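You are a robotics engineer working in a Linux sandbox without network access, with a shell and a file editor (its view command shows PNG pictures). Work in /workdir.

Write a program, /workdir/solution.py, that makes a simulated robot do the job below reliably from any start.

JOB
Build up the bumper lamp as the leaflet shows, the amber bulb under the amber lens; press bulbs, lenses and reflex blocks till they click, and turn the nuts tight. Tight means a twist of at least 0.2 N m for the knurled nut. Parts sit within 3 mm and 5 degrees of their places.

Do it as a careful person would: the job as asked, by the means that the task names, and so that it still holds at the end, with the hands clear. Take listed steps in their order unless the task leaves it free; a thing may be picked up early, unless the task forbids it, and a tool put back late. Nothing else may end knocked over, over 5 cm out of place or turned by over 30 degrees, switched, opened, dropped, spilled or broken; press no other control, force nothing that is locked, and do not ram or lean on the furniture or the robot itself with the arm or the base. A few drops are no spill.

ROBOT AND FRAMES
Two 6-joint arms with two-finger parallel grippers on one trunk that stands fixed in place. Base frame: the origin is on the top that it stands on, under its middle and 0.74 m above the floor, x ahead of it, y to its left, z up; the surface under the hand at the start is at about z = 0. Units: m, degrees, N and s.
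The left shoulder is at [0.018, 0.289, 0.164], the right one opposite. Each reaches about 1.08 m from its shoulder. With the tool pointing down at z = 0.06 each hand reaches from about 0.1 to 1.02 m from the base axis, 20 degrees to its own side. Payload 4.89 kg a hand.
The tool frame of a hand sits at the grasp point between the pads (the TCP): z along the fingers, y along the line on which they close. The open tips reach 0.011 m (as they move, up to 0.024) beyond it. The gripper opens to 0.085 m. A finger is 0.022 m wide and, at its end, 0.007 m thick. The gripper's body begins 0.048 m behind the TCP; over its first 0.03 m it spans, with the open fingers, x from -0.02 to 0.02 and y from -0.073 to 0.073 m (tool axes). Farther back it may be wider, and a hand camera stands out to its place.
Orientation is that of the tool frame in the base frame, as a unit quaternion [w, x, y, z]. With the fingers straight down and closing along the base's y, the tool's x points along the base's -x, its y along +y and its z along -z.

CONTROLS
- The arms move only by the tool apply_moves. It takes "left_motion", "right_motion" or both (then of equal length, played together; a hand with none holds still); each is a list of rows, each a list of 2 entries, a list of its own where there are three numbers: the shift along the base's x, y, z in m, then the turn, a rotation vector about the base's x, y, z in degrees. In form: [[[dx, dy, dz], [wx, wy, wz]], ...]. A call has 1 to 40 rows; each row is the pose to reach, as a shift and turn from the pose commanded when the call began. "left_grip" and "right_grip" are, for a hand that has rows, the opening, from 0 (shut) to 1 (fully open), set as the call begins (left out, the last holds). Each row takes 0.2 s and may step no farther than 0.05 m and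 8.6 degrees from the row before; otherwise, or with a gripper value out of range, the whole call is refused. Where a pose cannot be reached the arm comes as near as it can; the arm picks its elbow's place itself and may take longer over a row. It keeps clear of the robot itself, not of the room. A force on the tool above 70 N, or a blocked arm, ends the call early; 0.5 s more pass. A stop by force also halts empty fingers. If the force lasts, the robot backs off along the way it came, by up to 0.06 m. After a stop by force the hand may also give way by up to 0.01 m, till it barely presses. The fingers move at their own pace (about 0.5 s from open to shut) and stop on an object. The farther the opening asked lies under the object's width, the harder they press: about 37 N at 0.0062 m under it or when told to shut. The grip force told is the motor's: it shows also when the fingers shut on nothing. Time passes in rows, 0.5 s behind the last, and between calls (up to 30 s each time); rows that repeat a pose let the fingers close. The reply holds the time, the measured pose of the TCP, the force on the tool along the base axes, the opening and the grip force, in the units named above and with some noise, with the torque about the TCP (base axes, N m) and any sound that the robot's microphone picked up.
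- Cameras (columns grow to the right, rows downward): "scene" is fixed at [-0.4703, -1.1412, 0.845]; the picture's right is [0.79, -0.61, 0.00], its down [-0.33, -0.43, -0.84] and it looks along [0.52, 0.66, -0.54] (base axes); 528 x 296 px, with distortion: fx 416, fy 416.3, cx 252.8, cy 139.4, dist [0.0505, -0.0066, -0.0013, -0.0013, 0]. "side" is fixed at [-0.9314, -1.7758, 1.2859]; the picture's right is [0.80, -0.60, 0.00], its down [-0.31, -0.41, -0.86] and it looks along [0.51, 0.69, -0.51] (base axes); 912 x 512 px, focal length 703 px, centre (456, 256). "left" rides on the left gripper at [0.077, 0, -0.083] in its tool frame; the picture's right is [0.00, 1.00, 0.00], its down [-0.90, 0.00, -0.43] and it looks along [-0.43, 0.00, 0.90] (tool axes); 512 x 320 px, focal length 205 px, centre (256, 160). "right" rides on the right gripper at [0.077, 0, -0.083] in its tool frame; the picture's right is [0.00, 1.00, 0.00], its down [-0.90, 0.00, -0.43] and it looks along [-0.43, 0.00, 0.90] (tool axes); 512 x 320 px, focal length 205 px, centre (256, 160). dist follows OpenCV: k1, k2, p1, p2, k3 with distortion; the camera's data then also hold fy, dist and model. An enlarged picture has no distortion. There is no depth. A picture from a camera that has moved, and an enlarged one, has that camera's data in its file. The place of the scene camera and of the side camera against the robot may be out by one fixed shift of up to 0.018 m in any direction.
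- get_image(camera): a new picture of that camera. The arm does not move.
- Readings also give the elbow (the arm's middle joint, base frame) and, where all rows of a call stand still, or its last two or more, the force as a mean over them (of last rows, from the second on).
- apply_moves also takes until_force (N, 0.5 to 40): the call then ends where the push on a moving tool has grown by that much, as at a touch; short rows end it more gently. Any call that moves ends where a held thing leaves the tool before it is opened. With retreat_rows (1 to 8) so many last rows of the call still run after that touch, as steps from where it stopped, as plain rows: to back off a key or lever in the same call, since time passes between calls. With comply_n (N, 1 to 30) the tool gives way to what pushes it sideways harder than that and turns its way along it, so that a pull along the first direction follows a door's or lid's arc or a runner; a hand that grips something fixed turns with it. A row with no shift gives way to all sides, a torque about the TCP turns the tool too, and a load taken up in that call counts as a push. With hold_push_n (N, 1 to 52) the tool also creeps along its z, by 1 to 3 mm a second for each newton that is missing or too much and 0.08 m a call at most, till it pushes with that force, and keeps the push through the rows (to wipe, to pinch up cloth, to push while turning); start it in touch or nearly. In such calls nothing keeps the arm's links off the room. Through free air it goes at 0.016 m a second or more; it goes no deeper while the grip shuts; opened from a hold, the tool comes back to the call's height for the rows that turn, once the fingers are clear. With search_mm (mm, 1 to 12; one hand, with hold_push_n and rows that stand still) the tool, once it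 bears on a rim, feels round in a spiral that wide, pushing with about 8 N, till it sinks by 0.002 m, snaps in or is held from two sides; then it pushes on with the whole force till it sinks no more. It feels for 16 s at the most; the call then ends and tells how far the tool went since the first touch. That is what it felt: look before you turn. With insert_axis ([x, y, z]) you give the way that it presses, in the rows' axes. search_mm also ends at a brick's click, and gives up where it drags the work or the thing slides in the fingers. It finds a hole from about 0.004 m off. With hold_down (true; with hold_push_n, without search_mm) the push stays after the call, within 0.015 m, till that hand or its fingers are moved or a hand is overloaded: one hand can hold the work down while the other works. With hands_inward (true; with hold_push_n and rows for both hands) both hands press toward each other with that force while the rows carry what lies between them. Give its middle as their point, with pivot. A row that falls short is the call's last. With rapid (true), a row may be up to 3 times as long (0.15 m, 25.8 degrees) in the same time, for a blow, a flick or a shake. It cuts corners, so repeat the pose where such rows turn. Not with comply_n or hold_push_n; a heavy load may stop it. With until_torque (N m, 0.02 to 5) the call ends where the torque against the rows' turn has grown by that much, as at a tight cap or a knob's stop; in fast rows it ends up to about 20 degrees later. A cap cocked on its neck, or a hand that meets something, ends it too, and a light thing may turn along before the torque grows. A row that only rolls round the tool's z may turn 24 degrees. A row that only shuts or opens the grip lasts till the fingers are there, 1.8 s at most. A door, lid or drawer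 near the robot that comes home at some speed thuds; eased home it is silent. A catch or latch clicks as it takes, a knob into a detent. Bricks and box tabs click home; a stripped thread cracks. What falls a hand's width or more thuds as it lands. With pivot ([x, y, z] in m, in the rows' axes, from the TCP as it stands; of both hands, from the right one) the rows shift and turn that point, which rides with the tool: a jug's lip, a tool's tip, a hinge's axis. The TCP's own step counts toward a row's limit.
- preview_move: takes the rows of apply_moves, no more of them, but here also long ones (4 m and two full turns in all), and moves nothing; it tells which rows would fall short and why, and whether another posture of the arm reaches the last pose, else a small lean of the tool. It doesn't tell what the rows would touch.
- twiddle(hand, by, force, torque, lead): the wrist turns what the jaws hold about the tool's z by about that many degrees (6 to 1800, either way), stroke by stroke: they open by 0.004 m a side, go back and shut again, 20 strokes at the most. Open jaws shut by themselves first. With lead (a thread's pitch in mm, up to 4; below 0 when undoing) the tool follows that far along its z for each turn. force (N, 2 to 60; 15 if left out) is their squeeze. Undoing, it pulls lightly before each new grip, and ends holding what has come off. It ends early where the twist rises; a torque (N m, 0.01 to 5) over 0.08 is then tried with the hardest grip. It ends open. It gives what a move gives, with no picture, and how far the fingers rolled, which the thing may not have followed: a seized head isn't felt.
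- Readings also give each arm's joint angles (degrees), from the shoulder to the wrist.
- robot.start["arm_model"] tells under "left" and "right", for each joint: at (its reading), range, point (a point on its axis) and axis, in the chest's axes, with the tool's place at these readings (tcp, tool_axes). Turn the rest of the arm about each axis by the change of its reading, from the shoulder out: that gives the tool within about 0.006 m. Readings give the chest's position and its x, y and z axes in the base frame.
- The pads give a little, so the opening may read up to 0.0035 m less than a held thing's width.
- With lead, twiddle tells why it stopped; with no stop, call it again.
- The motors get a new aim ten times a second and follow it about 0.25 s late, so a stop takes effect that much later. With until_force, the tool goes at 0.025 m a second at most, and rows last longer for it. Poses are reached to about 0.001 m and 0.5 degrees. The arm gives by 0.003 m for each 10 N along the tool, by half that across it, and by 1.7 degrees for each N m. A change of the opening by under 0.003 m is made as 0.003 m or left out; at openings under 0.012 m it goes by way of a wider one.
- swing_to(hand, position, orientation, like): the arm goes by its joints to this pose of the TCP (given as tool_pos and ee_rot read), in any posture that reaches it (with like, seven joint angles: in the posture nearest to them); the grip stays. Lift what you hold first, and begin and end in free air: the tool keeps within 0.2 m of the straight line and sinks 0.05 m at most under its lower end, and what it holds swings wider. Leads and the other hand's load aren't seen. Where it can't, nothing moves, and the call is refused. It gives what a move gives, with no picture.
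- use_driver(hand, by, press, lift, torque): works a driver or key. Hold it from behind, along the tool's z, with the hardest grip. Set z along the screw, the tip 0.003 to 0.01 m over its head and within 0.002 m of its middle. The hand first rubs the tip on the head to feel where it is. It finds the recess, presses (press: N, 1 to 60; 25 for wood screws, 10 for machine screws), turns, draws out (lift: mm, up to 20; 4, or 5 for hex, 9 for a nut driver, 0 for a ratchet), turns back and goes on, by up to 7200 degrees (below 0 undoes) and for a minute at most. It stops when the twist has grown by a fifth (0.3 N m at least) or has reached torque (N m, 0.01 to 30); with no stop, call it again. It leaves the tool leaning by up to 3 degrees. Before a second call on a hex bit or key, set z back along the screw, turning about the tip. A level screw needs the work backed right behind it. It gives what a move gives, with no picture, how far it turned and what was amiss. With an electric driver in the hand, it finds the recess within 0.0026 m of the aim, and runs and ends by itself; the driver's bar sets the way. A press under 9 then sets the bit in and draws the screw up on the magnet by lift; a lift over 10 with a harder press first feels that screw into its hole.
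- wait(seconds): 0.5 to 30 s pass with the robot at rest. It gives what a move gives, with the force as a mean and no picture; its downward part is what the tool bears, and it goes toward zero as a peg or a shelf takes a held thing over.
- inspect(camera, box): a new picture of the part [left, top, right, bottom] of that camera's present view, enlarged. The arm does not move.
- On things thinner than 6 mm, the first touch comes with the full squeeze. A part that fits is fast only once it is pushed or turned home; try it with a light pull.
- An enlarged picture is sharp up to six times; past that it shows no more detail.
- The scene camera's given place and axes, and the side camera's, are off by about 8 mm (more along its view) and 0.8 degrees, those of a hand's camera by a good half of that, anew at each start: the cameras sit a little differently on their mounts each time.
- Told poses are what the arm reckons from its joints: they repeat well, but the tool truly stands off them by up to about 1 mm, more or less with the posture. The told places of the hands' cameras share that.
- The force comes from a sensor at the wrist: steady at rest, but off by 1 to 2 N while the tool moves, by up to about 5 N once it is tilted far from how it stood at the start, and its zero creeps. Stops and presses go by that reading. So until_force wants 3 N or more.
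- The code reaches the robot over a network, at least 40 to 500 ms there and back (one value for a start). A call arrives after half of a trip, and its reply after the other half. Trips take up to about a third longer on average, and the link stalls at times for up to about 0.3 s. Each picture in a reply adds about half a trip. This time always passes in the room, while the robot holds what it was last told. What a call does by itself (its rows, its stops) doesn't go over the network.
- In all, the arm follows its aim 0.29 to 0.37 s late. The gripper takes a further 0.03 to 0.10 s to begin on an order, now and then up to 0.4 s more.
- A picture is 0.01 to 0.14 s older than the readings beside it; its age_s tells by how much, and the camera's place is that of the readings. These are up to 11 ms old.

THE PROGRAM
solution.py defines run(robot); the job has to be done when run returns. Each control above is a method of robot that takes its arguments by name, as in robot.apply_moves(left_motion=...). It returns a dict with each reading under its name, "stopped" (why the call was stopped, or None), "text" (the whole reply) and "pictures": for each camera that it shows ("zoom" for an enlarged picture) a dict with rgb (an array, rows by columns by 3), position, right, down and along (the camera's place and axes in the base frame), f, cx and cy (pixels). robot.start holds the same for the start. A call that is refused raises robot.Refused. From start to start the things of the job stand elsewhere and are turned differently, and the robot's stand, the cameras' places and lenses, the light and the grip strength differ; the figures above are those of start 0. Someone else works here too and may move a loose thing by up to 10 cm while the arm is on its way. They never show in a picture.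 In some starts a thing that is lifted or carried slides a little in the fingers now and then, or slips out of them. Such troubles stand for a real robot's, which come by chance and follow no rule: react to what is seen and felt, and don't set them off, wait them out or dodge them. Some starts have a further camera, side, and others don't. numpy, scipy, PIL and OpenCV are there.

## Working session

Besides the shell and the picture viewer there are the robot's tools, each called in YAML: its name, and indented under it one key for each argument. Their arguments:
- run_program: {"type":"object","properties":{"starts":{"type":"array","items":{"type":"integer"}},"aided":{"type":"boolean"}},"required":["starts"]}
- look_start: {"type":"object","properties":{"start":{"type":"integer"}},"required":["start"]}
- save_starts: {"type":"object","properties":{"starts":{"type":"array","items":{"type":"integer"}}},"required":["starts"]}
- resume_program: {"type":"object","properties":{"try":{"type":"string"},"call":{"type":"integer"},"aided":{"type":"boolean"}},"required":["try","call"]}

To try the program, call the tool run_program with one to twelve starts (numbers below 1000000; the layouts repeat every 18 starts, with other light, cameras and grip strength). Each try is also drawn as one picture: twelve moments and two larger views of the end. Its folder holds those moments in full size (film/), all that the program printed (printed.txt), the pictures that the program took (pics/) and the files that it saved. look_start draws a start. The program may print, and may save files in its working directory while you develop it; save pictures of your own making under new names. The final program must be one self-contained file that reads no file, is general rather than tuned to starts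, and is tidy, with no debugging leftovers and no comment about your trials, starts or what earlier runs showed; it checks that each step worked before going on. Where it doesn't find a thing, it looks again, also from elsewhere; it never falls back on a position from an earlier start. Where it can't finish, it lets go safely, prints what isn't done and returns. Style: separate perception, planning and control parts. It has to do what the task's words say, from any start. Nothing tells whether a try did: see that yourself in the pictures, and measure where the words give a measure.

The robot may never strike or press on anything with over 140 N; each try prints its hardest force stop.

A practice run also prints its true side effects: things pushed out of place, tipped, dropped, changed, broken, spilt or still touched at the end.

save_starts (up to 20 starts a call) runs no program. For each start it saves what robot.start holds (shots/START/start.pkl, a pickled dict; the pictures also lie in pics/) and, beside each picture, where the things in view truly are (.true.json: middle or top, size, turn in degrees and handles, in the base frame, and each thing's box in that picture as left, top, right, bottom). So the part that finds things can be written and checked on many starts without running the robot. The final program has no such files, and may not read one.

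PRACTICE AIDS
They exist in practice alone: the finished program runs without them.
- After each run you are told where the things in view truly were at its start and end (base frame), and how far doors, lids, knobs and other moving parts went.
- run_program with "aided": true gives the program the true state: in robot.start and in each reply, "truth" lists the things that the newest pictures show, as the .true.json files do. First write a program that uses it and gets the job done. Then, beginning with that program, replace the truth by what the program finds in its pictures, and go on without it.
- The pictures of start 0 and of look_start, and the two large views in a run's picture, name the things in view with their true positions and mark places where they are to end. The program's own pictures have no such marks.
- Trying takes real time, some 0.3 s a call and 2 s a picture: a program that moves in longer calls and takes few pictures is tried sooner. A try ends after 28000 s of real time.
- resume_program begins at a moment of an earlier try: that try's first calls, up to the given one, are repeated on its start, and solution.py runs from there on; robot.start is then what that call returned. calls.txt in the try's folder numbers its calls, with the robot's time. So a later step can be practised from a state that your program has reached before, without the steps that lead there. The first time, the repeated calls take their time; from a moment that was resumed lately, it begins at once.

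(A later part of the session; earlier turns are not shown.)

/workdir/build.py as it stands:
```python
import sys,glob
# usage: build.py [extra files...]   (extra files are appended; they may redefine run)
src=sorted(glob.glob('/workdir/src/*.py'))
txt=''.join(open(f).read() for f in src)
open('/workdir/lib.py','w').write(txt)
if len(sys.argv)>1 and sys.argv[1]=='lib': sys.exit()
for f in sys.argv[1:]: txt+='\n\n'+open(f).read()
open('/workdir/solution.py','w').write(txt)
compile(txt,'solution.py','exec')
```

run_program:
  starts: [222,407,408,409,410,411,412,413,414,415,416,417]
  aided: true

```text
start 222: the program ran to its end; ended at 1566 s after 530 calls; force stops 0; side effects: none; picture: runs/034_start222/film.png
truly, at the start (base frame, m): chrome reflector middle [0.154, 0.624, 0.01], turned 19.0 degrees; chrome reflector middle [0.152, 0.524, 0.01], turned 163.0 degrees; chrome reflector middle [0.274, 0.641, 0.01], turned -60.0 degrees; lamp bezel middle [0.373, 0.102, 0.018], turned -80.0 degrees; amber bulb middle [0.209, 0.367, 0.01], turned 80.0 degrees; clear bulb middle [0.37, 0.325, 0.01], turned -134.0 degrees; clear bulb middle [0.435, 0.314, 0.01], turned 127.0 degrees; amber lamp lens middle [0.318, -0.338, 0.022], turned 68.0 degrees; red lamp lens middle [0.051, -0.126, 0.022], turned -114.0 degrees; white lamp lens middle [0.371, -0.124, 0.022], turned 177.0 degrees; red reflex block middle [0.107, 0.011, 0.013], turned 103.0 degrees; red reflex block middle [0.145, -0.135, 0.013], turned 155.0 degrees; knurled nut middle [0.469, -0.226, 0.008], turned 81.0 degrees; knurled nut middle [0.283, -0.217, 0.008], turned 19.0 degrees; leaflet middle [0.591, 0.047, 0.133], turned -91.0 degrees; bulb stand middle [0.315,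 0.47, 0.008], turned -90.0 degrees
truly, at the end (base frame, m): chrome reflector middle [0.25, 0.15, 0.034], turned 90.0 degrees; chrome reflector middle [0.25, 0.214, 0.034], turned 90.0 degrees; chrome reflector middle [0.25, 0.086, 0.034], turned -90.0 degrees; lamp bezel middle [0.251, 0.15, 0.036], turned 90.0 degrees; amber bulb middle [0.25, 0.214, 0.049], turned 90.0 degrees; clear bulb middle [0.25, 0.086, 0.049], turned -90.0 degrees; clear bulb middle [0.25, 0.15, 0.049], turned 90.0 degrees; amber lamp lens middle [0.25, 0.214, 0.051], turned 90.0 degrees; red lamp lens middle [0.25, 0.15, 0.051], turned 90.0 degrees; white lamp lens middle [0.25, 0.086, 0.051], turned -90.0 degrees; red reflex block middle [0.25, 0.259, 0.037], turned -90.0 degrees; red reflex block middle [0.25, 0.041, 0.037], turned 90.0 degrees; knurled nut middle [0.25, 0.3, 0.049], turned 8.0 degrees; knurled nut middle [0.25, 0.0, 0.05], turned -163.0 degrees
While fitting the amber bulb: the amber bulb could not be reached: the fingers met something.
While fitting the white lens: the white lens is not where it was.
The lamp is built up.

start 407: the program ran to its end; ended at 1728 s after 520 calls; force stops 0; side effects: none; picture: runs/034_start407/film.png
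truly, at the start (base frame, m): chrome reflector middle [0.356, 0.137, 0.01], turned -55.0 degrees; chrome reflector middle [0.196, 0.266, 0.01], turned 69.0 degrees; chrome reflector middle [0.194, 0.151, 0.01], turned -113.0 degrees; lamp bezel middle [0.336, -0.113, 0.018], turned -88.0 degrees; amber bulb middle [0.12, 0.18, 0.01], turned -141.0 degrees; clear bulb middle [0.406, 0.341, 0.01], turned -58.0 degrees; clear bulb middle [0.447, 0.249, 0.01], turned -149.0 degrees; amber lamp lens middle [0.105, -0.545, 0.022], turned -164.0 degrees; red lamp lens middle [0.342, -0.436, 0.022], turned -114.0 degrees; white lamp lens middle [0.334, -0.612, 0.022], turned -2.0 degrees; red reflex block middle [0.228, -0.446, 0.013], turned 96.0 degrees; red reflex block middle [0.062, -0.236, 0.013], turned 135.0 degrees; knurled nut middle [0.431, -0.428, 0.008], turned 24.0 degrees; knurled nut middle [0.075, -0.608, 0.008], turned -11.0 degrees; leaflet middle [0.541, -0.14, 0.133], turned -96.0 degrees; bezel rest middle [0.336, -0.113, 0.006], turned -88.0 degrees
truly, at the end (base frame, m): chrome reflector middle [0.2, -0.1, 0.034], turned -90.0 degrees; chrome reflector middle [0.2, -0.036, 0.034], turned 90.0 degrees; chrome reflector middle [0.201, -0.164, 0.034], turned 90.0 degrees; lamp bezel middle [0.2, -0.1, 0.036], turned -90.0 degrees; amber bulb middle [0.2, -0.036, 0.049], turned 91.0 degrees; clear bulb middle [0.2, -0.1, 0.049], turned 91.0 degrees; clear bulb middle [0.2, -0.164, 0.049], turned 90.0 degrees; amber lamp lens middle [0.2, -0.036, 0.051], turned 90.0 degrees; red lamp lens middle [0.2, -0.1, 0.051], turned -90.0 degrees; white lamp lens middle [0.2, -0.164, 0.051], turned -90.0 degrees; red reflex block middle [0.2, -0.209, 0.037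], turned -90.0 degrees; red reflex block middle [0.2, 0.009, 0.037], turned 90.0 degrees; knurled nut middle [0.2, -0.25, 0.05], turned -123.0 degrees; knurled nut middle [0.2, 0.05, 0.049], turned -82.0 degrees
While fitting the reflex block: the left hand lost what it held.
While fitting the reflex block: the reflex block slipped out of the fingers.
The lamp is built up.

start 408: the program ran to its end; ended at 1355 s after 467 calls; force stops 0; side effects: none; picture: runs/034_start408/film.png
truly, at the start (base frame, m): chrome reflector middle [0.401, 0.346, 0.01], turned 134.0 degrees; chrome reflector middle [0.393, 0.495, 0.01], turned 121.0 degrees; chrome reflector middle [0.229, 0.512, 0.01], turned 92.0 degrees; lamp bezel middle [0.34, -0.012, 0.015], turned 93.0 degrees; amber bulb middle [0.399, 0.221, 0.01], turned -13.0 degrees; clear bulb middle [0.185, 0.351, 0.01], turned -157.0 degrees; clear bulb middle [0.339, 0.233, 0.01], turned -178.0 degrees; amber lamp lens middle [0.425, -0.126, 0.022], turned -94.0 degrees; red lamp lens middle [0.113, 0.089, 0.022], turned 85.0 degrees; white lamp lens middle [0.129, -0.157, 0.022], turned 29.0 degrees; red reflex block middle [0.442, 0.076, 0.013], turned -25.0 degrees; red reflex block middle [0.077, -0.254, 0.013], turned -85.0 degrees; knurled nut middle [0.432, -0.281, 0.008], turned 173.0 degrees; knurled nut middle [0.36, -0.299, 0.008], turned 160.0 degrees; spray can middle [0.665, 0.61, 0.1], turned -96.0 degrees; leaflet middle [0.587, 0.025, 0.133], turned -89.0 degrees
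truly, at the end (base frame, m): chrome reflector middle [0.25, -0.014, 0.034], turned 90.0 degrees; chrome reflector middle [0.251, 0.05, 0.034], turned 90.0 degrees; chrome reflector middle [0.251, 0.114, 0.034], turned -90.0 degrees; lamp bezel middle [0.25, 0.05, 0.036], turned 90.0 degrees; amber bulb middle [0.25, 0.114, 0.049], turned 91.0 degrees; clear bulb middle [0.25, 0.05, 0.049], turned -90.0 degrees; clear bulb middle [0.25, -0.014, 0.049], turned 90.0 degrees; amber lamp lens middle [0.25, 0.114, 0.051], turned -90.0 degrees; red lamp lens middle [0.25, 0.05, 0.051], turned 90.0 degrees; white lamp lens middle [0.25, -0.014, 0.051], turned 90.0 degrees; red reflex block middle [0.25, -0.059, 0.037], turned 90.0 degrees; red reflex block middle [0.25, 0.159, 0.037], turned -90.0 degrees; knurled nut middle [0.25, 0.2, 0.049], turned -79.0 degrees; knurled nut middle [0.25, -0.1, 0.049], turned -168.0 degrees
While fitting the white lens: the white lens is not where it was.
The lamp is built up.

start 409: the program ran to its end; ended at 1343 s after 465 calls; force stops 0; side effects: none; picture: runs/034_start409/film.png
truly, at the start (base frame, m): chrome reflector middle [0.404, 0.259, 0.01], turned 7.0 degrees; chrome reflector middle [0.116, 0.3, 0.01], turned 79.0 degrees; chrome reflector middle [0.128, -0.049, 0.01], turned 8.0 degrees; lamp bezel middle [0.394, -0.044, 0.015], turned -86.0 degrees; amber bulb middle [0.38, 0.378, 0.01], turned -4.0 degrees; clear bulb middle [0.164, 0.181, 0.01], turned -20.0 degrees; clear bulb middle [0.118, 0.029, 0.01], turned -41.0 degrees; amber lamp lens middle [0.352, -0.486, 0.022], turned 96.0 degrees; red lamp lens middle [0.21, -0.504, 0.022], turned -41.0 degrees; white lamp lens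 middle [0.283, -0.36, 0.022], turned 127.0 degrees; red reflex block middle [0.093, -0.132, 0.013], turned -51.0 degrees; red reflex block middle [0.34, -0.27, 0.013], turned -115.0 degrees; knurled nut middle [0.33, -0.636, 0.008], turned 50.0 degrees; knurled nut middle [0.462, -0.516, 0.008], turned -26.0 degrees; leaflet middle [0.59, -0.071, 0.133], turned -89.0 degrees; parts box middle [0.645, -0.62, 0.05], turned -86.0 degrees
truly, at the end (base frame, m): chrome reflector middle [0.25, -0.036, 0.034], turned 90.0 degrees; chrome reflector middle [0.25, -0.164, 0.034], turned -90.0 degrees; lamp bezel middle [0.249, -0.099, 0.036], turned -90.0 degrees; amber bulb middle [0.25, -0.036, 0.049], turned 89.0 degrees; clear bulb middle [0.25, -0.164, 0.049], turned 90.0 degrees; clear bulb middle [0.25, -0.1, 0.049], turned 91.0 degrees; amber lamp lens middle [0.25, -0.036, 0.051], turned 90.0 degrees; red lamp lens middle [0.25, -0.1, 0.051], turned 90.0 degrees; white lamp lens middle [0.25, -0.164, 0.051], turned 90.0 degrees; red reflex block middle [0.25, -0.209, 0.037], turned -90.0 degrees; red reflex block middle [0.25, 0.009, 0.037], turned -90.0 degrees; knurled nut middle [0.25, 0.05, 0.049], turned 7.0 degrees; knurled nut middle [0.25, -0.25, 0.05], turned 122.0 degrees
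The lamp is built up.

start 410: the program ran to its end; ended at 1532 s after 494 calls; force stops 0; side effects: none; picture: runs/034_start410/film.png
truly, at the start (base frame, m): chrome reflector middle [0.22, 0.29, 0.01], turned -57.0 degrees; chrome reflector middle [0.251, 0.411, 0.01], turned 56.0 degrees; chrome reflector middle [0.387, 0.335, 0.01], turned 151.0 degrees; lamp bezel middle [0.323, -0.108, 0.017], turned 94.0 degrees; amber bulb middle [0.346, 0.248, 0.01], turned 114.0 degrees; clear bulb middle [0.113, 0.147, 0.01], turned 168.0 degrees; clear bulb middle [0.399, 0.129, 0.01], turned -114.0 degrees; amber lamp lens middle [0.162, -0.534, 0.022], turned 150.0 degrees; red lamp lens middle [0.31, -0.332, 0.022], turned -60.0 degrees; white lamp lens middle [0.293, -0.497, 0.022], turned -92.0 degrees; red reflex block middle [0.226, -0.344, 0.013], turned -63.0 degrees; red reflex block middle [0.033, -0.299, 0.013], turned -111.0 degrees; knurled nut middle [0.291, -0.407, 0.008], turned -52.0 degrees; knurled nut middle [0.43, -0.47, 0.008], turned -45.0 degrees; leaflet middle [0.548, -0.076, 0.133], turned -88.0 degrees; parts box middle [0.645, -0.57, 0.05], turned -86.0 degrees
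truly, at the end (base frame, m): chrome reflector middle [0.25, -0.114, 0.034], turned 91.0 degrees; chrome reflector middle [0.25, 0.014, 0.034], turned 90.0 degrees; chrome reflector middle [0.25, -0.05, 0.034], turned 90.0 degrees; lamp bezel middle [0.25, -0.051, 0.036], turned 90.0 degrees; amber bulb middle [0.25, 0.014, 0.049], turned 90.0 degrees; clear bulb middle [0.25, -0.114, 0.049], turned 89.0 degrees; amber lamp lens middle [0.25, 0.014, 0.051], turned 90.0 degrees; red lamp lens middle [0.25, -0.05, 0.051], turned -90.0 degrees; white lamp lens middle [0.25, -0.114, 0.051], turned 90.0 degrees; red reflex block middle [0.25, -0.159, 0.037], turned 90.0 degrees; red reflex block middle [0.25, 0.059, 0.037], turned 90.0 degrees; knurled nut middle [0.25, -0.2, 0.05], turned 63.0 degrees; knurled nut middle [0.25, 0.1, 0.049], turned -91.0 degrees
The lamp is built up.

start 411: the program ran to its end; ended at 1509 s after 542 calls; force stops 0; side effects: none; picture: runs/034_start411/film.png
truly, at the start (base frame, m): chrome reflector middle [0.103, -0.061, 0.01], turned -131.0 degrees; chrome reflector middle [0.152, -0.229, 0.01], turned -114.0 degrees; chrome reflector middle [0.175, 0.085, 0.01], turned -147.0 degrees; lamp bezel middle [0.349, -0.209, 0.018], turned -90.0 degrees; amber bulb middle [0.38, 0.002, 0.01], turned 127.0 degrees; clear bulb middle [0.223, 0.23, 0.01], turned 68.0 degrees; clear bulb middle [0.372, 0.232, 0.01], turned 28.0 degrees; amber lamp lens middle [0.465, -0.632, 0.022], turned 94.0 degrees; red lamp lens middle [0.199, -0.532, 0.022], turned -134.0 degrees; white lamp lens middle [0.254, -0.762, 0.022], turned -134.0 degrees; red reflex block middle [0.387, -0.542, 0.013], turned -102.0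 degrees; red reflex block middle [0.101, -0.704, 0.013], turned -70.0 degrees; knurled nut middle [0.298, -0.662, 0.008], turned -114.0 degrees; knurled nut middle [0.093, -0.639, 0.008], turned 108.0 degrees; leaflet middle [0.569, -0.209, 0.133], turned -79.0 degrees; bulb stand middle [0.315, 0.07, 0.008], turned -90.0 degrees
truly, at the end (base frame, m): chrome reflector middle [0.25, -0.185, 0.034], turned 90.0 degrees; chrome reflector middle [0.249, -0.315, 0.034], turned -90.0 degrees; chrome reflector middle [0.25, -0.25, 0.034], turned -90.0 degrees; lamp bezel middle [0.251, -0.25, 0.036], turned -90.0 degrees; amber bulb middle [0.25, -0.186, 0.049], turned 90.0 degrees; clear bulb middle [0.25, -0.314, 0.049], turned 91.0 degrees; clear bulb middle [0.25, -0.25, 0.049], turned 90.0 degrees; amber lamp lens middle [0.25, -0.186, 0.051], turned 90.0 degrees; red lamp lens middle [0.25, -0.25, 0.051], turned -90.0 degrees; white lamp lens middle [0.25, -0.314, 0.051], turned 90.0 degrees; red reflex block middle [0.25, -0.359, 0.037], turned -90.0 degrees; red reflex block middle [0.25, -0.141, 0.037], turned 91.0 degrees; knurled nut middle [0.25, -0.4, 0.05], turned 123.0 degrees; knurled nut middle [0.25, -0.1, 0.049], turned 35.0 degrees
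While fitting the amber bulb: the amber bulb was not gripped as planned.
The lamp is built up.

start 412: the program ran to its end; ended at 1478 s after 452 calls; force stops 0; side effects: none; picture: runs/034_start412/film.png
truly, at the start (base frame, m): chrome reflector middle [0.258, 0.351, 0.01], turned 95.0 degrees; chrome reflector middle [0.408, 0.391, 0.01], turned -137.0 degrees; chrome reflector middle [0.069, 0.253, 0.01], turned -90.0 degrees; lamp bezel middle [0.357, 0.015, 0.018], turned 75.0 degrees; amber bulb middle [0.138, 0.204, 0.01], turned -27.0 degrees; clear bulb middle [0.146, 0.058, 0.01], turned 107.0 degrees; clear bulb middle [0.326, 0.296, 0.012], turned -34.0 degrees; amber lamp lens middle [0.353, -0.453, 0.022], turned 2.0 degrees; red lamp lens middle [0.374, -0.286, 0.022], turned 172.0 degrees; white lamp lens middle [0.01, -0.168, 0.022], turned -30.0 degrees; red reflex block middle [0.097, -0.202, 0.013], turned 69.0 degrees; red reflex block middle [0.174, -0.221, 0.013], turned -60.0 degrees; knurled nut middle [0.14, -0.02, 0.008], turned 32.0 degrees; knurled nut middle [0.322, -0.2, 0.008], turned 33.0 degrees; leaflet middle [0.591, 0.011, 0.133], turned -82.0 degrees; bulb stand middle [0.319, 0.382, 0.008], turned -90.0 degrees
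truly, at the end (base frame, m): chrome reflector middle [0.25, 0.05, 0.034], turned -90.0 degrees; chrome reflector middle [0.25, 0.114, 0.034], turned 90.0 degrees; chrome reflector middle [0.25, -0.014, 0.034], turned 90.0 degrees; lamp bezel middle [0.25, 0.049, 0.036], turned 90.0 degrees; amber bulb middle [0.25, 0.114, 0.049], turned -90.0 degrees; clear bulb middle [0.25, -0.014, 0.049], turned -90.0 degrees; clear bulb middle [0.25, 0.05, 0.049], turned 89.0 degrees; amber lamp lens middle [0.25, 0.114, 0.051], turned -90.0 degrees; red lamp lens middle [0.25, 0.05, 0.051], turned -90.0 degrees; white lamp lens middle [0.25, -0.014, 0.051], turned 90.0 degrees; red reflex block middle [0.25, 0.159, 0.037], turned 90.0 degrees; red reflex block middle [0.25, -0.059, 0.037], turned 90.0 degrees; knurled nut middle [0.25, -0.1, 0.05], turned -93.0 degrees; knurled nut middle [0.25, 0.2, 0.049], turned -12.0 degrees
The lamp is built up.

start 413: the program ran to its end; ended at 1349 s after 462 calls; force stops 0; side effects: none; picture: runs/034_start413/film.png
truly, at the start (base frame, m): chrome reflector middle [0.215, 0.163, 0.01], turned -131.0 degrees; chrome reflector middle [0.386, 0.374, 0.01], turned 20.0 degrees; chrome reflector middle [0.056, 0.293, 0.01], turned 101.0 degrees; lamp bezel middle [0.399, -0.112, 0.018], turned -85.0 degrees; amber bulb middle [0.494, 0.125, 0.01], turned 117.0 degrees; clear bulb middle [0.31, 0.056, 0.01], turned 142.0 degrees; clear bulb middle [0.114, 0.186, 0.01], turned 0.0 degrees; amber lamp lens middle [0.398, -0.552, 0.022], turned 159.0 degrees; red lamp lens middle [0.263, -0.339, 0.022], turned 14.0 degrees; white lamp lens middle [0.056, -0.167, 0.022], turned 27.0 degrees; red reflex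 block middle [0.423, -0.358, 0.013], turned 45.0 degrees; red reflex block middle [0.227, -0.595, 0.013], turned 4.0 degrees; knurled nut middle [0.374, -0.416, 0.008], turned -16.0 degrees; knurled nut middle [0.268, -0.426, 0.008], turned 84.0 degrees; leaflet middle [0.611, -0.18, 0.133], turned -93.0 degrees; bezel rest middle [0.399, -0.112, 0.006], turned -85.0 degrees
truly, at the end (base frame, m): chrome reflector middle [0.25, -0.164, 0.034], turned -90.0 degrees; chrome reflector middle [0.251, -0.099, 0.034], turned 90.0 degrees; chrome reflector middle [0.251, -0.036, 0.034], turned -90.0 degrees; lamp bezel middle [0.25, -0.099, 0.036], turned -90.0 degrees; amber bulb middle [0.25, -0.036, 0.049], turned 89.0 degrees; clear bulb middle [0.25, -0.164, 0.049], turned 90.0 degrees; amber lamp lens middle [0.25, -0.036, 0.051], turned 90.0 degrees; red lamp lens middle [0.25, -0.1, 0.051], turned -90.0 degrees; white lamp lens middle [0.25, -0.164, 0.051], turned -90.0 degrees; red reflex block middle [0.25, -0.209, 0.037], turned 90.0 degrees; red reflex block middle [0.25, 0.009, 0.037], turned 90.0 degrees; knurled nut middle [0.25, 0.05, 0.049], turned -147.0 degrees; knurled nut middle [0.25, -0.25, 0.05], turned -68.0 degrees
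While fitting the reflector: the reflector is not where it was.
The lamp is built up.

start 414: the program ran to its end; ended at 1473 s after 495 calls; force stops 0; side effects: none; picture: runs/034_start414/film.png
truly, at the start (base frame, m): chrome reflector middle [0.157, 0.263, 0.01], turned -166.0 degrees; chrome reflector middle [0.08, 0.103, 0.01], turned -142.0 degrees; chrome reflector middle [0.413, 0.12, 0.01], turned 53.0 degrees; lamp bezel middle [0.401, -0.132, 0.015], turned 93.0 degrees; amber bulb middle [0.123, 0.023, 0.01], turned -84.0 degrees; clear bulb middle [0.092, -0.191, 0.01], turned 85.0 degrees; clear bulb middle [0.397, 0.294, 0.01], turned -18.0 degrees; amber lamp lens middle [0.261, -0.672, 0.022], turned 151.0 degrees; red lamp lens middle [0.451, -0.424, 0.022], turned 88.0 degrees; white lamp lens middle [0.089, -0.272, 0.022], turned -62.0 degrees; red reflex block middle [0.493, -0.612, 0.013], turned 158.0 degrees; red reflex block middle [0.062, -0.575, 0.013], turned -34.0 degrees; knurled nut middle [0.29, -0.399, 0.008], turned 87.0 degrees; knurled nut middle [0.262, -0.556, 0.008], turned 104.0 degrees; leaflet middle [0.607, -0.153, 0.133], turned -87.0 degrees; parts box middle [0.645, -0.67, 0.05], turned -86.0 degrees
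truly, at the end (base frame, m): chrome reflector middle [0.25, -0.086, 0.034], turned -90.0 degrees; chrome reflector middle [0.25, -0.214, 0.034], turned 90.0 degrees; chrome reflector middle [0.25, -0.15, 0.034], turned -90.0 degrees; lamp bezel middle [0.25, -0.15, 0.036], turned 90.0 degrees; amber bulb middle [0.25, -0.086, 0.049], turned 90.0 degrees; clear bulb middle [0.25, -0.214, 0.049], turned 89.0 degrees; clear bulb middle [0.25, -0.15, 0.049], turned 90.0 degrees; amber lamp lens middle [0.25, -0.086, 0.051], turned 90.0 degrees; red lamp lens middle [0.25, -0.15, 0.051], turned 90.0 degrees; white lamp lens middle [0.25, -0.214, 0.051], turned 90.0 degrees; red reflex block middle [0.25, -0.259, 0.037], turned -90.0 degrees; red reflex block middle [0.25, -0.041, 0.037], turned -90.0 degrees; knurled nut middle [0.25, -0.3, 0.05], turned -64.0 degrees; knurled nut middle [0.25, 0.0, 0.049], turned 31.0 degrees
The lamp is built up.

start 415: the program ran to its end; ended at 1730 s after 487 calls; force stops 0; side effects: none; picture: runs/034_start415/film.png
truly, at the start (base frame, m): chrome reflector middle [0.133, 0.241, 0.01], turned 3.0 degrees; chrome reflector middle [0.437, 0.401, 0.01], turned 136.0 degrees; chrome reflector middle [0.179, 0.464, 0.01], turned 152.0 degrees; lamp bezel middle [0.415, -0.031, 0.012], turned 81.0 degrees; amber bulb middle [0.376, 0.315, 0.01], turned 174.0 degrees; clear bulb middle [0.25, 0.583, 0.01], turned -113.0 degrees; clear bulb middle [0.376, 0.493, 0.01], turned 22.0 degrees; amber lamp lens middle [0.281, -0.327, 0.022], turned 22.0 degrees; red lamp lens middle [0.088, 0.119, 0.022], turned -172.0 degrees; white lamp lens middle [0.396, -0.271, 0.022], turned 116.0 degrees; red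 reflex block middle [0.296, -0.107, 0.013], turned 64.0 degrees; red reflex block middle [0.183, -0.121, 0.013], turned 49.0 degrees; knurled nut middle [0.192, -0.059, 0.008], turned -108.0 degrees; knurled nut middle [0.092, -0.215, 0.008], turned 31.0 degrees; leaflet middle [0.592, 0.077, 0.133], turned -88.0 degrees; spray can middle [0.665, 0.71, 0.1], turned -96.0 degrees
truly, at the end (base frame, m): chrome reflector middle [0.25, 0.086, 0.034], turned 90.0 degrees; chrome reflector middle [0.25, 0.15, 0.034], turned 90.0 degrees; lamp bezel middle [0.251, 0.149, 0.036], turned 90.0 degrees; amber bulb middle [0.25, 0.214, 0.049], turned -91.0 degrees; clear bulb middle [0.25, 0.086, 0.049], turned -88.0 degrees; amber lamp lens middle [0.25, 0.214, 0.051], turned -90.0 degrees; red lamp lens middle [0.25, 0.15, 0.051], turned 90.0 degrees; white lamp lens middle [0.25, 0.086, 0.051], turned -90.0 degrees; red reflex block middle [0.25, 0.041, 0.037], turned 90.0 degrees; red reflex block middle [0.25, 0.259, 0.037], turned 91.0 degrees; knurled nut middle [0.25, 0.0, 0.049], turned 59.0 degrees; knurled nut middle [0.25, 0.3, 0.049], turned -73.0 degrees
While fitting the bezel: the left hand lost what it held.
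While fitting the bezel: the bezel slipped out of the fingers.
The lamp is built up.

start 416: the program ran to its end; ended at 1624 s after 591 calls; force stops 0; side effects: none; picture: runs/034_start416/film.png
truly, at the start (base frame, m): chrome reflector middle [0.216, 0.586, 0.01], turned 56.0 degrees; chrome reflector middle [0.1, 0.716, 0.01], turned -55.0 degrees; chrome reflector middle [0.4, 0.621, 0.01], turned 117.0 degrees; lamp bezel middle [0.399, 0.208, 0.018], turned -104.0 degrees; amber bulb middle [0.424, 0.416, 0.01], turned -15.0 degrees; clear bulb middle [0.143, 0.582, 0.01], turned -48.0 degrees; clear bulb middle [0.396, 0.728, 0.01], turned -17.0 degrees; amber lamp lens middle [0.202, -0.169, 0.022], turned -170.0 degrees; red lamp lens middle [0.412, -0.138, 0.022], turned -84.0 degrees; white lamp lens middle [0.142, 0.234, 0.022], turned -124.0 degrees; red reflex block middle [0.262, -0.08, 0.013], turned 123.0 degrees; red reflex block middle [0.097, 0.05, 0.013], turned 65.0 degrees; knurled nut middle [0.32, -0.051, 0.008], turned 78.0 degrees; knurled nut middle [0.256, -0.297, 0.008], turned -154.0 degrees; leaflet middle [0.598, 0.298, 0.133], turned -91.0 degrees; parts box middle [0.645, -0.27, 0.05], turned -86.0 degrees
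truly, at the end (base frame, m): chrome reflector middle [0.25, 0.315, 0.034], turned 90.0 degrees; chrome reflector middle [0.25, 0.25, 0.034], turned -90.0 degrees; chrome reflector middle [0.251, 0.186, 0.034], turned 90.0 degrees; lamp bezel middle [0.249, 0.251, 0.036], turned 90.0 degrees; amber bulb middle [0.25, 0.314, 0.049], turned -89.0 degrees; clear bulb middle [0.25, 0.25, 0.049], turned -91.0 degrees; clear bulb middle [0.25, 0.186, 0.049], turned -89.0 degrees; amber lamp lens middle [0.25, 0.314, 0.051], turned 90.0 degrees; red lamp lens middle [0.25, 0.25, 0.051], turned 90.0 degrees; white lamp lens middle [0.25, 0.186, 0.051], turned -90.0 degrees; red reflex block middle [0.25, 0.141, 0.037], turned -90.0 degrees; red reflex block middle [0.25, 0.359, 0.037], turned -90.0 degrees; knurled nut middle [0.25, 0.1, 0.05], turned 142.0 degrees; knurled nut middle [0.25, 0.4, 0.049], turned 120.0 degrees
While fitting the reflex block: the right hand lost what it held.
While fitting the reflex block: the reflex block slipped out of the fingers.
While fitting the nut: the left hand lost what it held.
While fitting the nut: the nut slipped out of the fingers.
While fitting the nut: the right hand lost what it held.
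While fitting the nut: the nut slipped out of the fingers.
The lamp is built up.

start 417: the program ran to its end; ended at 1529 s after 496 calls; force stops 0; side effects: none; picture: runs/034_start417/film.png
truly, at the start (base frame, m): chrome reflector middle [0.435, 0.647, 0.01], turned 13.0 degrees; chrome reflector middle [0.254, 0.727, 0.01], turned -81.0 degrees; chrome reflector middle [0.396, 0.502, 0.01], turned 20.0 degrees; lamp bezel middle [0.37, 0.25, 0.018], turned -90.0 degrees; amber bulb middle [0.319, 0.461, 0.01], turned 167.0 degrees; clear bulb middle [0.22, 0.529, 0.01], turned -76.0 degrees; clear bulb middle [0.332, 0.694, 0.01], turned -131.0 degrees; amber lamp lens middle [0.337, -0.154, 0.022], turned 156.0 degrees; red lamp lens middle [0.238, -0.048, 0.022], turned 72.0 degrees; white lamp lens middle [0.021, -0.193, 0.022], turned -81.0 degrees; red reflex block middle [0.265, -0.254, 0.013], turned 46.0 degrees; red reflex block middle [0.328, -0.03, 0.013], turned -86.0 degrees; knurled nut middle [0.44, 0.031, 0.008], turned -35.0 degrees; knurled nut middle [0.25, 0.027, 0.008], turned -6.0 degrees; leaflet middle [0.592, 0.18, 0.133], turned -96.0 degrees; bezel rest middle [0.37, 0.25, 0.006], turned -90.0 degrees
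truly, at the end (base frame, m): chrome reflector middle [0.25, 0.25, 0.034], turned 90.0 degrees; chrome reflector middle [0.25, 0.315, 0.034], turned -90.0 degrees; chrome reflector middle [0.251, 0.186, 0.034], turned 90.0 degrees; lamp bezel middle [0.25, 0.25, 0.036], turned 90.0 degrees; amber bulb middle [0.25, 0.314, 0.049], turned -90.0 degrees; clear bulb middle [0.25, 0.25, 0.049], turned -89.0 degrees; clear bulb middle [0.25, 0.186, 0.049], turned -90.0 degrees; amber lamp lens middle [0.25, 0.314, 0.051], turned 90.0 degrees; red lamp lens middle [0.25, 0.25, 0.051], turned 90.0 degrees; white lamp lens middle [0.25, 0.186, 0.051], turned -90.0 degrees; red reflex block middle [0.25, 0.359, 0.037], turned 90.0 degrees; red reflex block middle [0.25, 0.141, 0.037], turned 90.0 degrees; knurled nut middle [0.25, 0.4, 0.049], turned -16.0 degrees; knurled nut middle [0.25, 0.1, 0.05], turned -162.0 degrees
While fitting the white lens: the white lens is not where it was.
The lamp is built up.
```

```bash
cd /workdir; [ -d src_034 ] || cp -r src src_034; python3 build.py exp/common.py; cmp solution.py runs/034_start417/solution.py && echo same; for r in 033_start402 034_start222 034_start408 034_start417; do echo == $r; grep -E "white lens|TROUBLE" runs/$r/log.txt | grep -v -E " leg |=====" | cut -c1-200 | head -12; done
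```

```text
same
== 033_start402
 188 #57 spot [0.372 -0.132 0.012] (white lens 0.859 1 [370.8 -124.2 22.1 90.1 -2.0 -2.1])
 188 #57 ADD white lens [370.8 -124.2 22.1 90.1 -2.0 -2.1] [-0.001127 1 -0.001666] (white lamp lens [-0.2481 -0.1674 0.05319] 177 90)
 592 #273 refit white lens 0.5314 1 [-0.8 0.2 -0.3 -0.0 -0.1 -0.2]
 592 #273 ripple white lens 1 -0.0004429
 596 #276 refit white lens 0.7195 1 [0.0 -1.3 -0.3 -0.1 0.1 0.3]
 596 #276 ripple white lens -1 0.08515
 606 #279 refit white lens 0.1631 1 [1.2 0.6 0.1 -0.0 -0.0 0.6]
 606 #279 TROUBLE the white lens is not where it was
 610 #282 spot [0.312 -0.128 0.012] (white lens 0.8097 1 [308.0 -126.0 21.8 89.9 -1.6 -1.4])
 610 #282 ADD white lens [308.0 -126.0 21.8 89.9 -1.6 -1.4] [0.002173 1 0.0007573] (white lamp lens [-1.039 0.01932 -0.2062] 178 90)
 613 #284 refit white lens 0.6113 1 [-0.1 0.2 -0.0 0.1 0.1 -0.1]
 613 #284 ripple white lens 1 -0.001124
== 034_start222
 197 #49 spot [0.38 -0.132 0.012] (white lens 0.8103 1 [371.8 -123.6 21.9 89.9 -2.1 -2.3])
 197 #49 ADD white lens [371.8 -123.6 21.9 89.9 -2.1 -2.3] [-0.002903 1 0.001075] (white lamp lens [0.8142 0.3778 -0.09829] 177 90)
 679 #252 TROUBLE the amber bulb could not be reached: the fingers met something
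 732 #279 refit white lens 0.07882 1 [-1.1 3.2 -0.3 0.1 -0.2 2.3]
 732 #279 TROUBLE the white lens is not where it was
 735 #282 spot [0.348 -0.188 0.012] (white lens 0.9174 1 [341.2 -181.6 21.9 2.5 126.0 126.4])
 735 #282 ADD white lens [341.2 -181.6 21.9 2.5 126.0 126.4] [0.001485 1 0.002968] (white lamp lens [1.189 -0.5992 -0.1304] 178 90)
 738 #284 refit white lens 0.7249 1 [-0.5 0.2 0.0 -0.2 -0.2 -0.2]
 738 #284 ripple white lens 1 0.009321
 743 #287 refit white lens 0.7746 1 [-0.0 0.4 0.4 0.1 -0.0 0.2]
 743 #287 ripple white lens -1 0.0004594
 798 #306 refit white lens 0.9055 1 [0.1 -0.3 0.8 0.2 0.1 -0.3]
== 034_start408
 240 #61 spot [0.116 -0.164 0.012] (white lens 0.4284 0.6333 [142.7 -148.1 26.8 0.0 -0.0 28.6])
 254 #63 spot [0.1427 -0.1481 0.02675] (white lens 0.8846 1 [128.6 -155.8 22.0 88.2 22.2 22.2])
 255 #63 cross (white lens 0.8379 0.9104 [128.6 -155.8 22.1 88.2 22.3 22.1])
 255 #63 ADD white lens [128.6 -155.8 22.1 88.2 22.3 22.1] [-0.001058 1 -0.003441] (white lamp lens [-0.361 1.184 0.05462] 29 90)
 607 #225 refit white lens 0.7505 1 [0.8 -1.3 0.5 -0.1 -0.0 -0.1]
 607 #225 ripple white lens 1 0.02457
 629 #230 refit white lens 0.9896 1 [0.1 1.3 -0.2 -0.1 -0.1 0.2]
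 669 #247 refit white lens 0.05429 1 [6.2 8.0 0.1 -0.0 -0.0 -13.8]
 669 #247 TROUBLE the white lens is not where it was
 673 #250 spot [0.152 -0.204 0.012] (white lens 0.775 1 [129.1 -195.7 26.9 0.4 0.1 60.9])
 673 #250 ADD white lens [129.1 -195.7 26.9 0.4 0.1 60.9] [0.0013 0.006896 1] (white lamp lens [0.1397 -0.7187 -0.124] -119 0)
 675 #252 refit white lens 0.9189 1 [0.0 0.5 0.0 -0.1 -0.1 0.3]
== 034_start417
 237 #62 spot [0.004 -0.204 0.012] (white lens 0.5543 0.6042 [35.5 -191.6 21.8 64.5 76.2 76.1])
 256 #65 spot [0.0355 -0.1916 0.02177] (white lens 0.9012 1 [21.5 -193.8 22.0 64.4 76.5 76.1])
 257 #65 cross (white lens 0.8538 0.8562 [21.8 -193.8 22.1 64.5 76.3 76.0])
 257 #65 ADD white lens [21.8 -193.8 22.1 64.5 76.3 76.0] [-0.00302 1 -0.002146] (white lamp lens [0.8188 -0.7991 0.1111] -81 90)
 602 #227 refit white lens 0.7198 1 [0.2 -0.0 0.0 0.2 -0.0 -0.1]
 602 #227 ripple white lens 1 -5.678e-06
 605 #230 refit white lens 0.9615 1 [-0.1 -0.0 -0.1 -0.1 -0.2 0.3]
 605 #230 ripple white lens -1 0.01476
 628 #236 refit white lens 0.0373 0.9458 [10.5 -3.4 -0.4 0.0 0.1 16.2]
 628 #236 TROUBLE the white lens is not where it was
 644 #241 spot [0.076 -0.272 0.012] (white lens 0.9341 1 [62.8 -266.8 21.9 65.0 75.7 76.0])
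 644 #241 ADD white lens [62.8 -266.8 21.9 65.0 75.7 76.0] [0.004462 1 5.293e-05] (white lamp lens [-0.2349 0.1916 -0.07794] -81 90)
```

```bash
cd /workdir && for r in 034_start222:reached 034_start411:gripped 034_start413:where; do echo == $r; grep -m1 -B5 -A4 "TROUBLE.*${r#*:}" runs/${r%:*}/log.txt | cut -c1-200; done
```

```text
== 034_start222:reached
 657 #241 set down True [0.1 -0.2 -0.6 -0.3 -0.2 -0.3]
 660 #243 leg amber bulb (right True 3.905 0.006 [-2.4 16.6 22.6 92.5 106.8 -38.3] [250.5 214.4 51.1 -0.1 0.0 -90.0])
 674 #249 refit amber bulb 0.9106 1 [3.0 1.1 0.3 9.1 -21.9 0.3]
 675 #249 joint 0.9142 1 [-0.1 0.2 0.2 68.7 -164.2 -0.1]
 678 #251 down True [0.3 -0.2 5.8 -0.2 -0.0 0.0]
 679 #252 TROUBLE the amber bulb could not be reached: the fingers met something
 688 #255 spot [0.26 -0.12 0.012] (amber bulb 0.8965 1 [263.1 -119.0 10.1 91.4 3.5 31.5])
 688 #255 ADD amber bulb [263.1 -119.0 10.1 91.4 3.5 31.5] [0.307 0.9517 0.00121] (amber bulb [1.129 0.04537 0.06137] -157 90)
 688 #255 leg amber bulb (right True 3.967 0.006 [5.4 16.7 21.2 114.4 83.3 -53.3] [250.5 214.4 51.1 -0.1 0.0 -90.0])
 695 #259 refit amber bulb 0.8901 1 [-0.2 0.0 0.1 3.6 -8.5 0.6]
== 034_start411:gripped
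 537 #187 ===== amber bulb 64
 539 #187 leg amber bulb (left False 13.22 0.006 [-17.7 -4.7 7.5 -119.4 -15.6 -119.4] [200.0 20.0 10.0 7.0 91.1 -30.2])
 554 #193 refit amber bulb 0.9762 1 [-0.3 -1.6 0.1 0.4 0.4 0.3]
 556 #195 down False [-0.1 -0.1 -0.3 -0.1 -0.0 0.1]
 557 #196 shut 0.0141 0.02
 558 #198 TROUBLE the amber bulb was not gripped as planned
 565 #201 spot [0.428 0.036 0.012] (amber bulb 0.8661 1 [423.0 30.2 10.2 -39.8 81.1 17.2])
 565 #201 ADD amber bulb [423.0 30.2 10.2 -39.8 81.1 17.2] [-0.9649 -0.2625 0.001761] (amber bulb [-0.003991 -0.8349 0.1647] 127 90)
 566 #201 leg amber bulb (left True 4.782 0.006 [-17.4 -4.7 19.7 -16.6 124.1 8.6] [249.4 -187.3 50.7 -0.3 0.2 -90.0])
 572 #205 refit amber bulb 0.928 1 [-0.3 0.0 0.1 -142.5 -107.7 -0.2]
== 034_start413:where
 413 #108 seated 0.8217 0.9167 [0.5 -0.1 0.9 -0.1 -0.1 -0.0]
 413 #108 STATE None
 413 #108 ===== reflector 64
 418 #108 leg reflector (right False 12.34 0.006 [-7.9 0.0 21.8 0.0 160.0 0.0] [200.0 160.0 10.2 0.0 0.0 71.1])
 436 #113 refit reflector 0.1222 1 [6.4 3.6 -0.1 0.0 0.1 -10.3]
 436 #113 TROUBLE the reflector is not where it was
 442 #116 spot [0.124 0.264 0.012] (reflector 0.6554 1 [128.5 263.6 10.4 0.0 -0.0 101.4])
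 442 #116 ADD reflector [128.5 263.6 10.4 0.0 -0.0 101.4] [0.000308 0.0001913 1] (chrome reflector [-0.4564 0.6498 0.4099] 102 0)
 443 #116 leg reflector (right True 1.104 0.006 [0.0 0.0 21.7 0.0 180.0 0.0] [250.9 -36.9 34.6 -0.0 0.2 -90.2])
 447 #118 refit reflector 0.8294 1 [-0.2 -0.4 0.2 0.2 -0.0 0.0]
```

```bash
cd /workdir && cat exp/drop.py; echo ------; cat exp/bezeldrop.py; echo -----; cat exp/where.py; for f in runs/0[23]*/replies.txt; do grep -B1 "held thing" $f | grep -v "^--" | paste - - | sed -E 's/^(#[0-9]+) apply_moves (\{[^}]*\}).*/\1 \2/' | sed "s|^|$(dirname $f | sed 's/runs.//') |"; done | grep -v -E "^02[0-2]|^024" | cut -c1-120 | tail -40
```

```text
import random
RNG=random.Random(); DROPS={}
P_DROP,MAX_DROPS=0.9,1
_deliver=Worker.deliver
def _deliver2(self,leg,seat):
    arm,thing,grasp=self.held
    key=seat and (seat.kind.name,seat.x)
    if not(seat and leg.final and DROPS.get(key,0)<MAX_DROPS and RNG.random()<P_DROP and thing.kind is not BEZEL): return _deliver(self,leg,seat)
    DROPS[key]=DROPS.get(key,0)+1
    def follow(poses,grip=None):
        del arm.follow
        k=max(1,len(poses)-RNG.choice([0,0,1,1,2,3]))
        arm.follow(poses[:k],grip)
        arm.go(shift(RNG.gauss(0,.008),RNG.gauss(0,.008),0.003)@arm.aim)
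        note('DROP',thing.kind.name,arm.tool@inverse(grasp.tool))
        arm.set_grip(grasp.width+0.008)
        raise Trouble('let go on purpose')
    arm.follow=follow
    try: return _deliver(self,leg,seat)
    finally: arm.__dict__.pop('follow',None)
Worker.deliver=_deliver2
------
import random
RNG=random.Random(); PLAN=[0.55,0.8,1.0,0.9]
_deliver=Worker.deliver
def _deliver2(self,leg,seat):
    arm,thing,grasp=self.held
    if not(seat and leg.final and PLAN and thing.kind is BEZEL): return _deliver(self,leg,seat)
    share=PLAN.pop(0)
    def follow(poses,grip=None):
        del arm.follow
        line=[p for a,b in zip([arm.aim]+poses,poses) for p in line_of_poses(a,b,0.01,3)]
        arm.follow(line[:max(1,int(len(line)*share))][-200:],grip) if len(line)<40 else arm.follow(poses[:max(1,round(len(poses)*share))],grip)
        arm.go(shift(RNG.gauss(0,.008),RNG.gauss(0,.008),0.003)@arm.aim)
        note('DROP',thing.kind.name,arm.tool@inverse(grasp.tool))
        arm.set_grip(grasp.width+0.008)
        raise Trouble('let go on purpose')
    arm.follow=follow
    try: return _deliver(self,leg,seat)
    finally: arm.__dict__.pop('follow',None)
Worker.deliver=_deliver2
def run(robot):
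    rig=load_state(robot,STATE); job=Job(rig)
    try:
        job.fill(Seat(BEZEL,0))
    except Trouble as t: note('FAILED',t)
    finally: dump(KEPT,'kept.pkl')
    job.finish()
-----
STATE='/workdir/runs/023_start20/state_428.pkl'
023_start23 #453 {'right_motion': 2}
023_start23 #486 {'right_motion': 1}
023_start24 #644 {'right_motion': 9}
023_start25 #417 {'left_motion': 2}
026_start33 #740 {'right_motion': 2}
027_start104 #104 {'left_motion': 12}
027_start104 #342 {'right_motion': 2}
027_start116 #545 {'right_motion': 21}
027_start33 #347 {'right_motion': 21}
027_start33 #495 {'left_motion': 22}
027_start33 #534 {'right_motion': 21}
027_start64 #430 {'right_motion': 7}
029_start129 #383 {'right_motion': 17}
033_start405 #438 {'right_motion': 21}
034_start407 #362 {'left_motion': 20}
034_start415 #413 {'left_motion': 2}
034_start416 #428 {'right_motion': 21}
034_start416 #518 {'left_motion': 2}
034_start416 #565 {'right_motion': 18}
```

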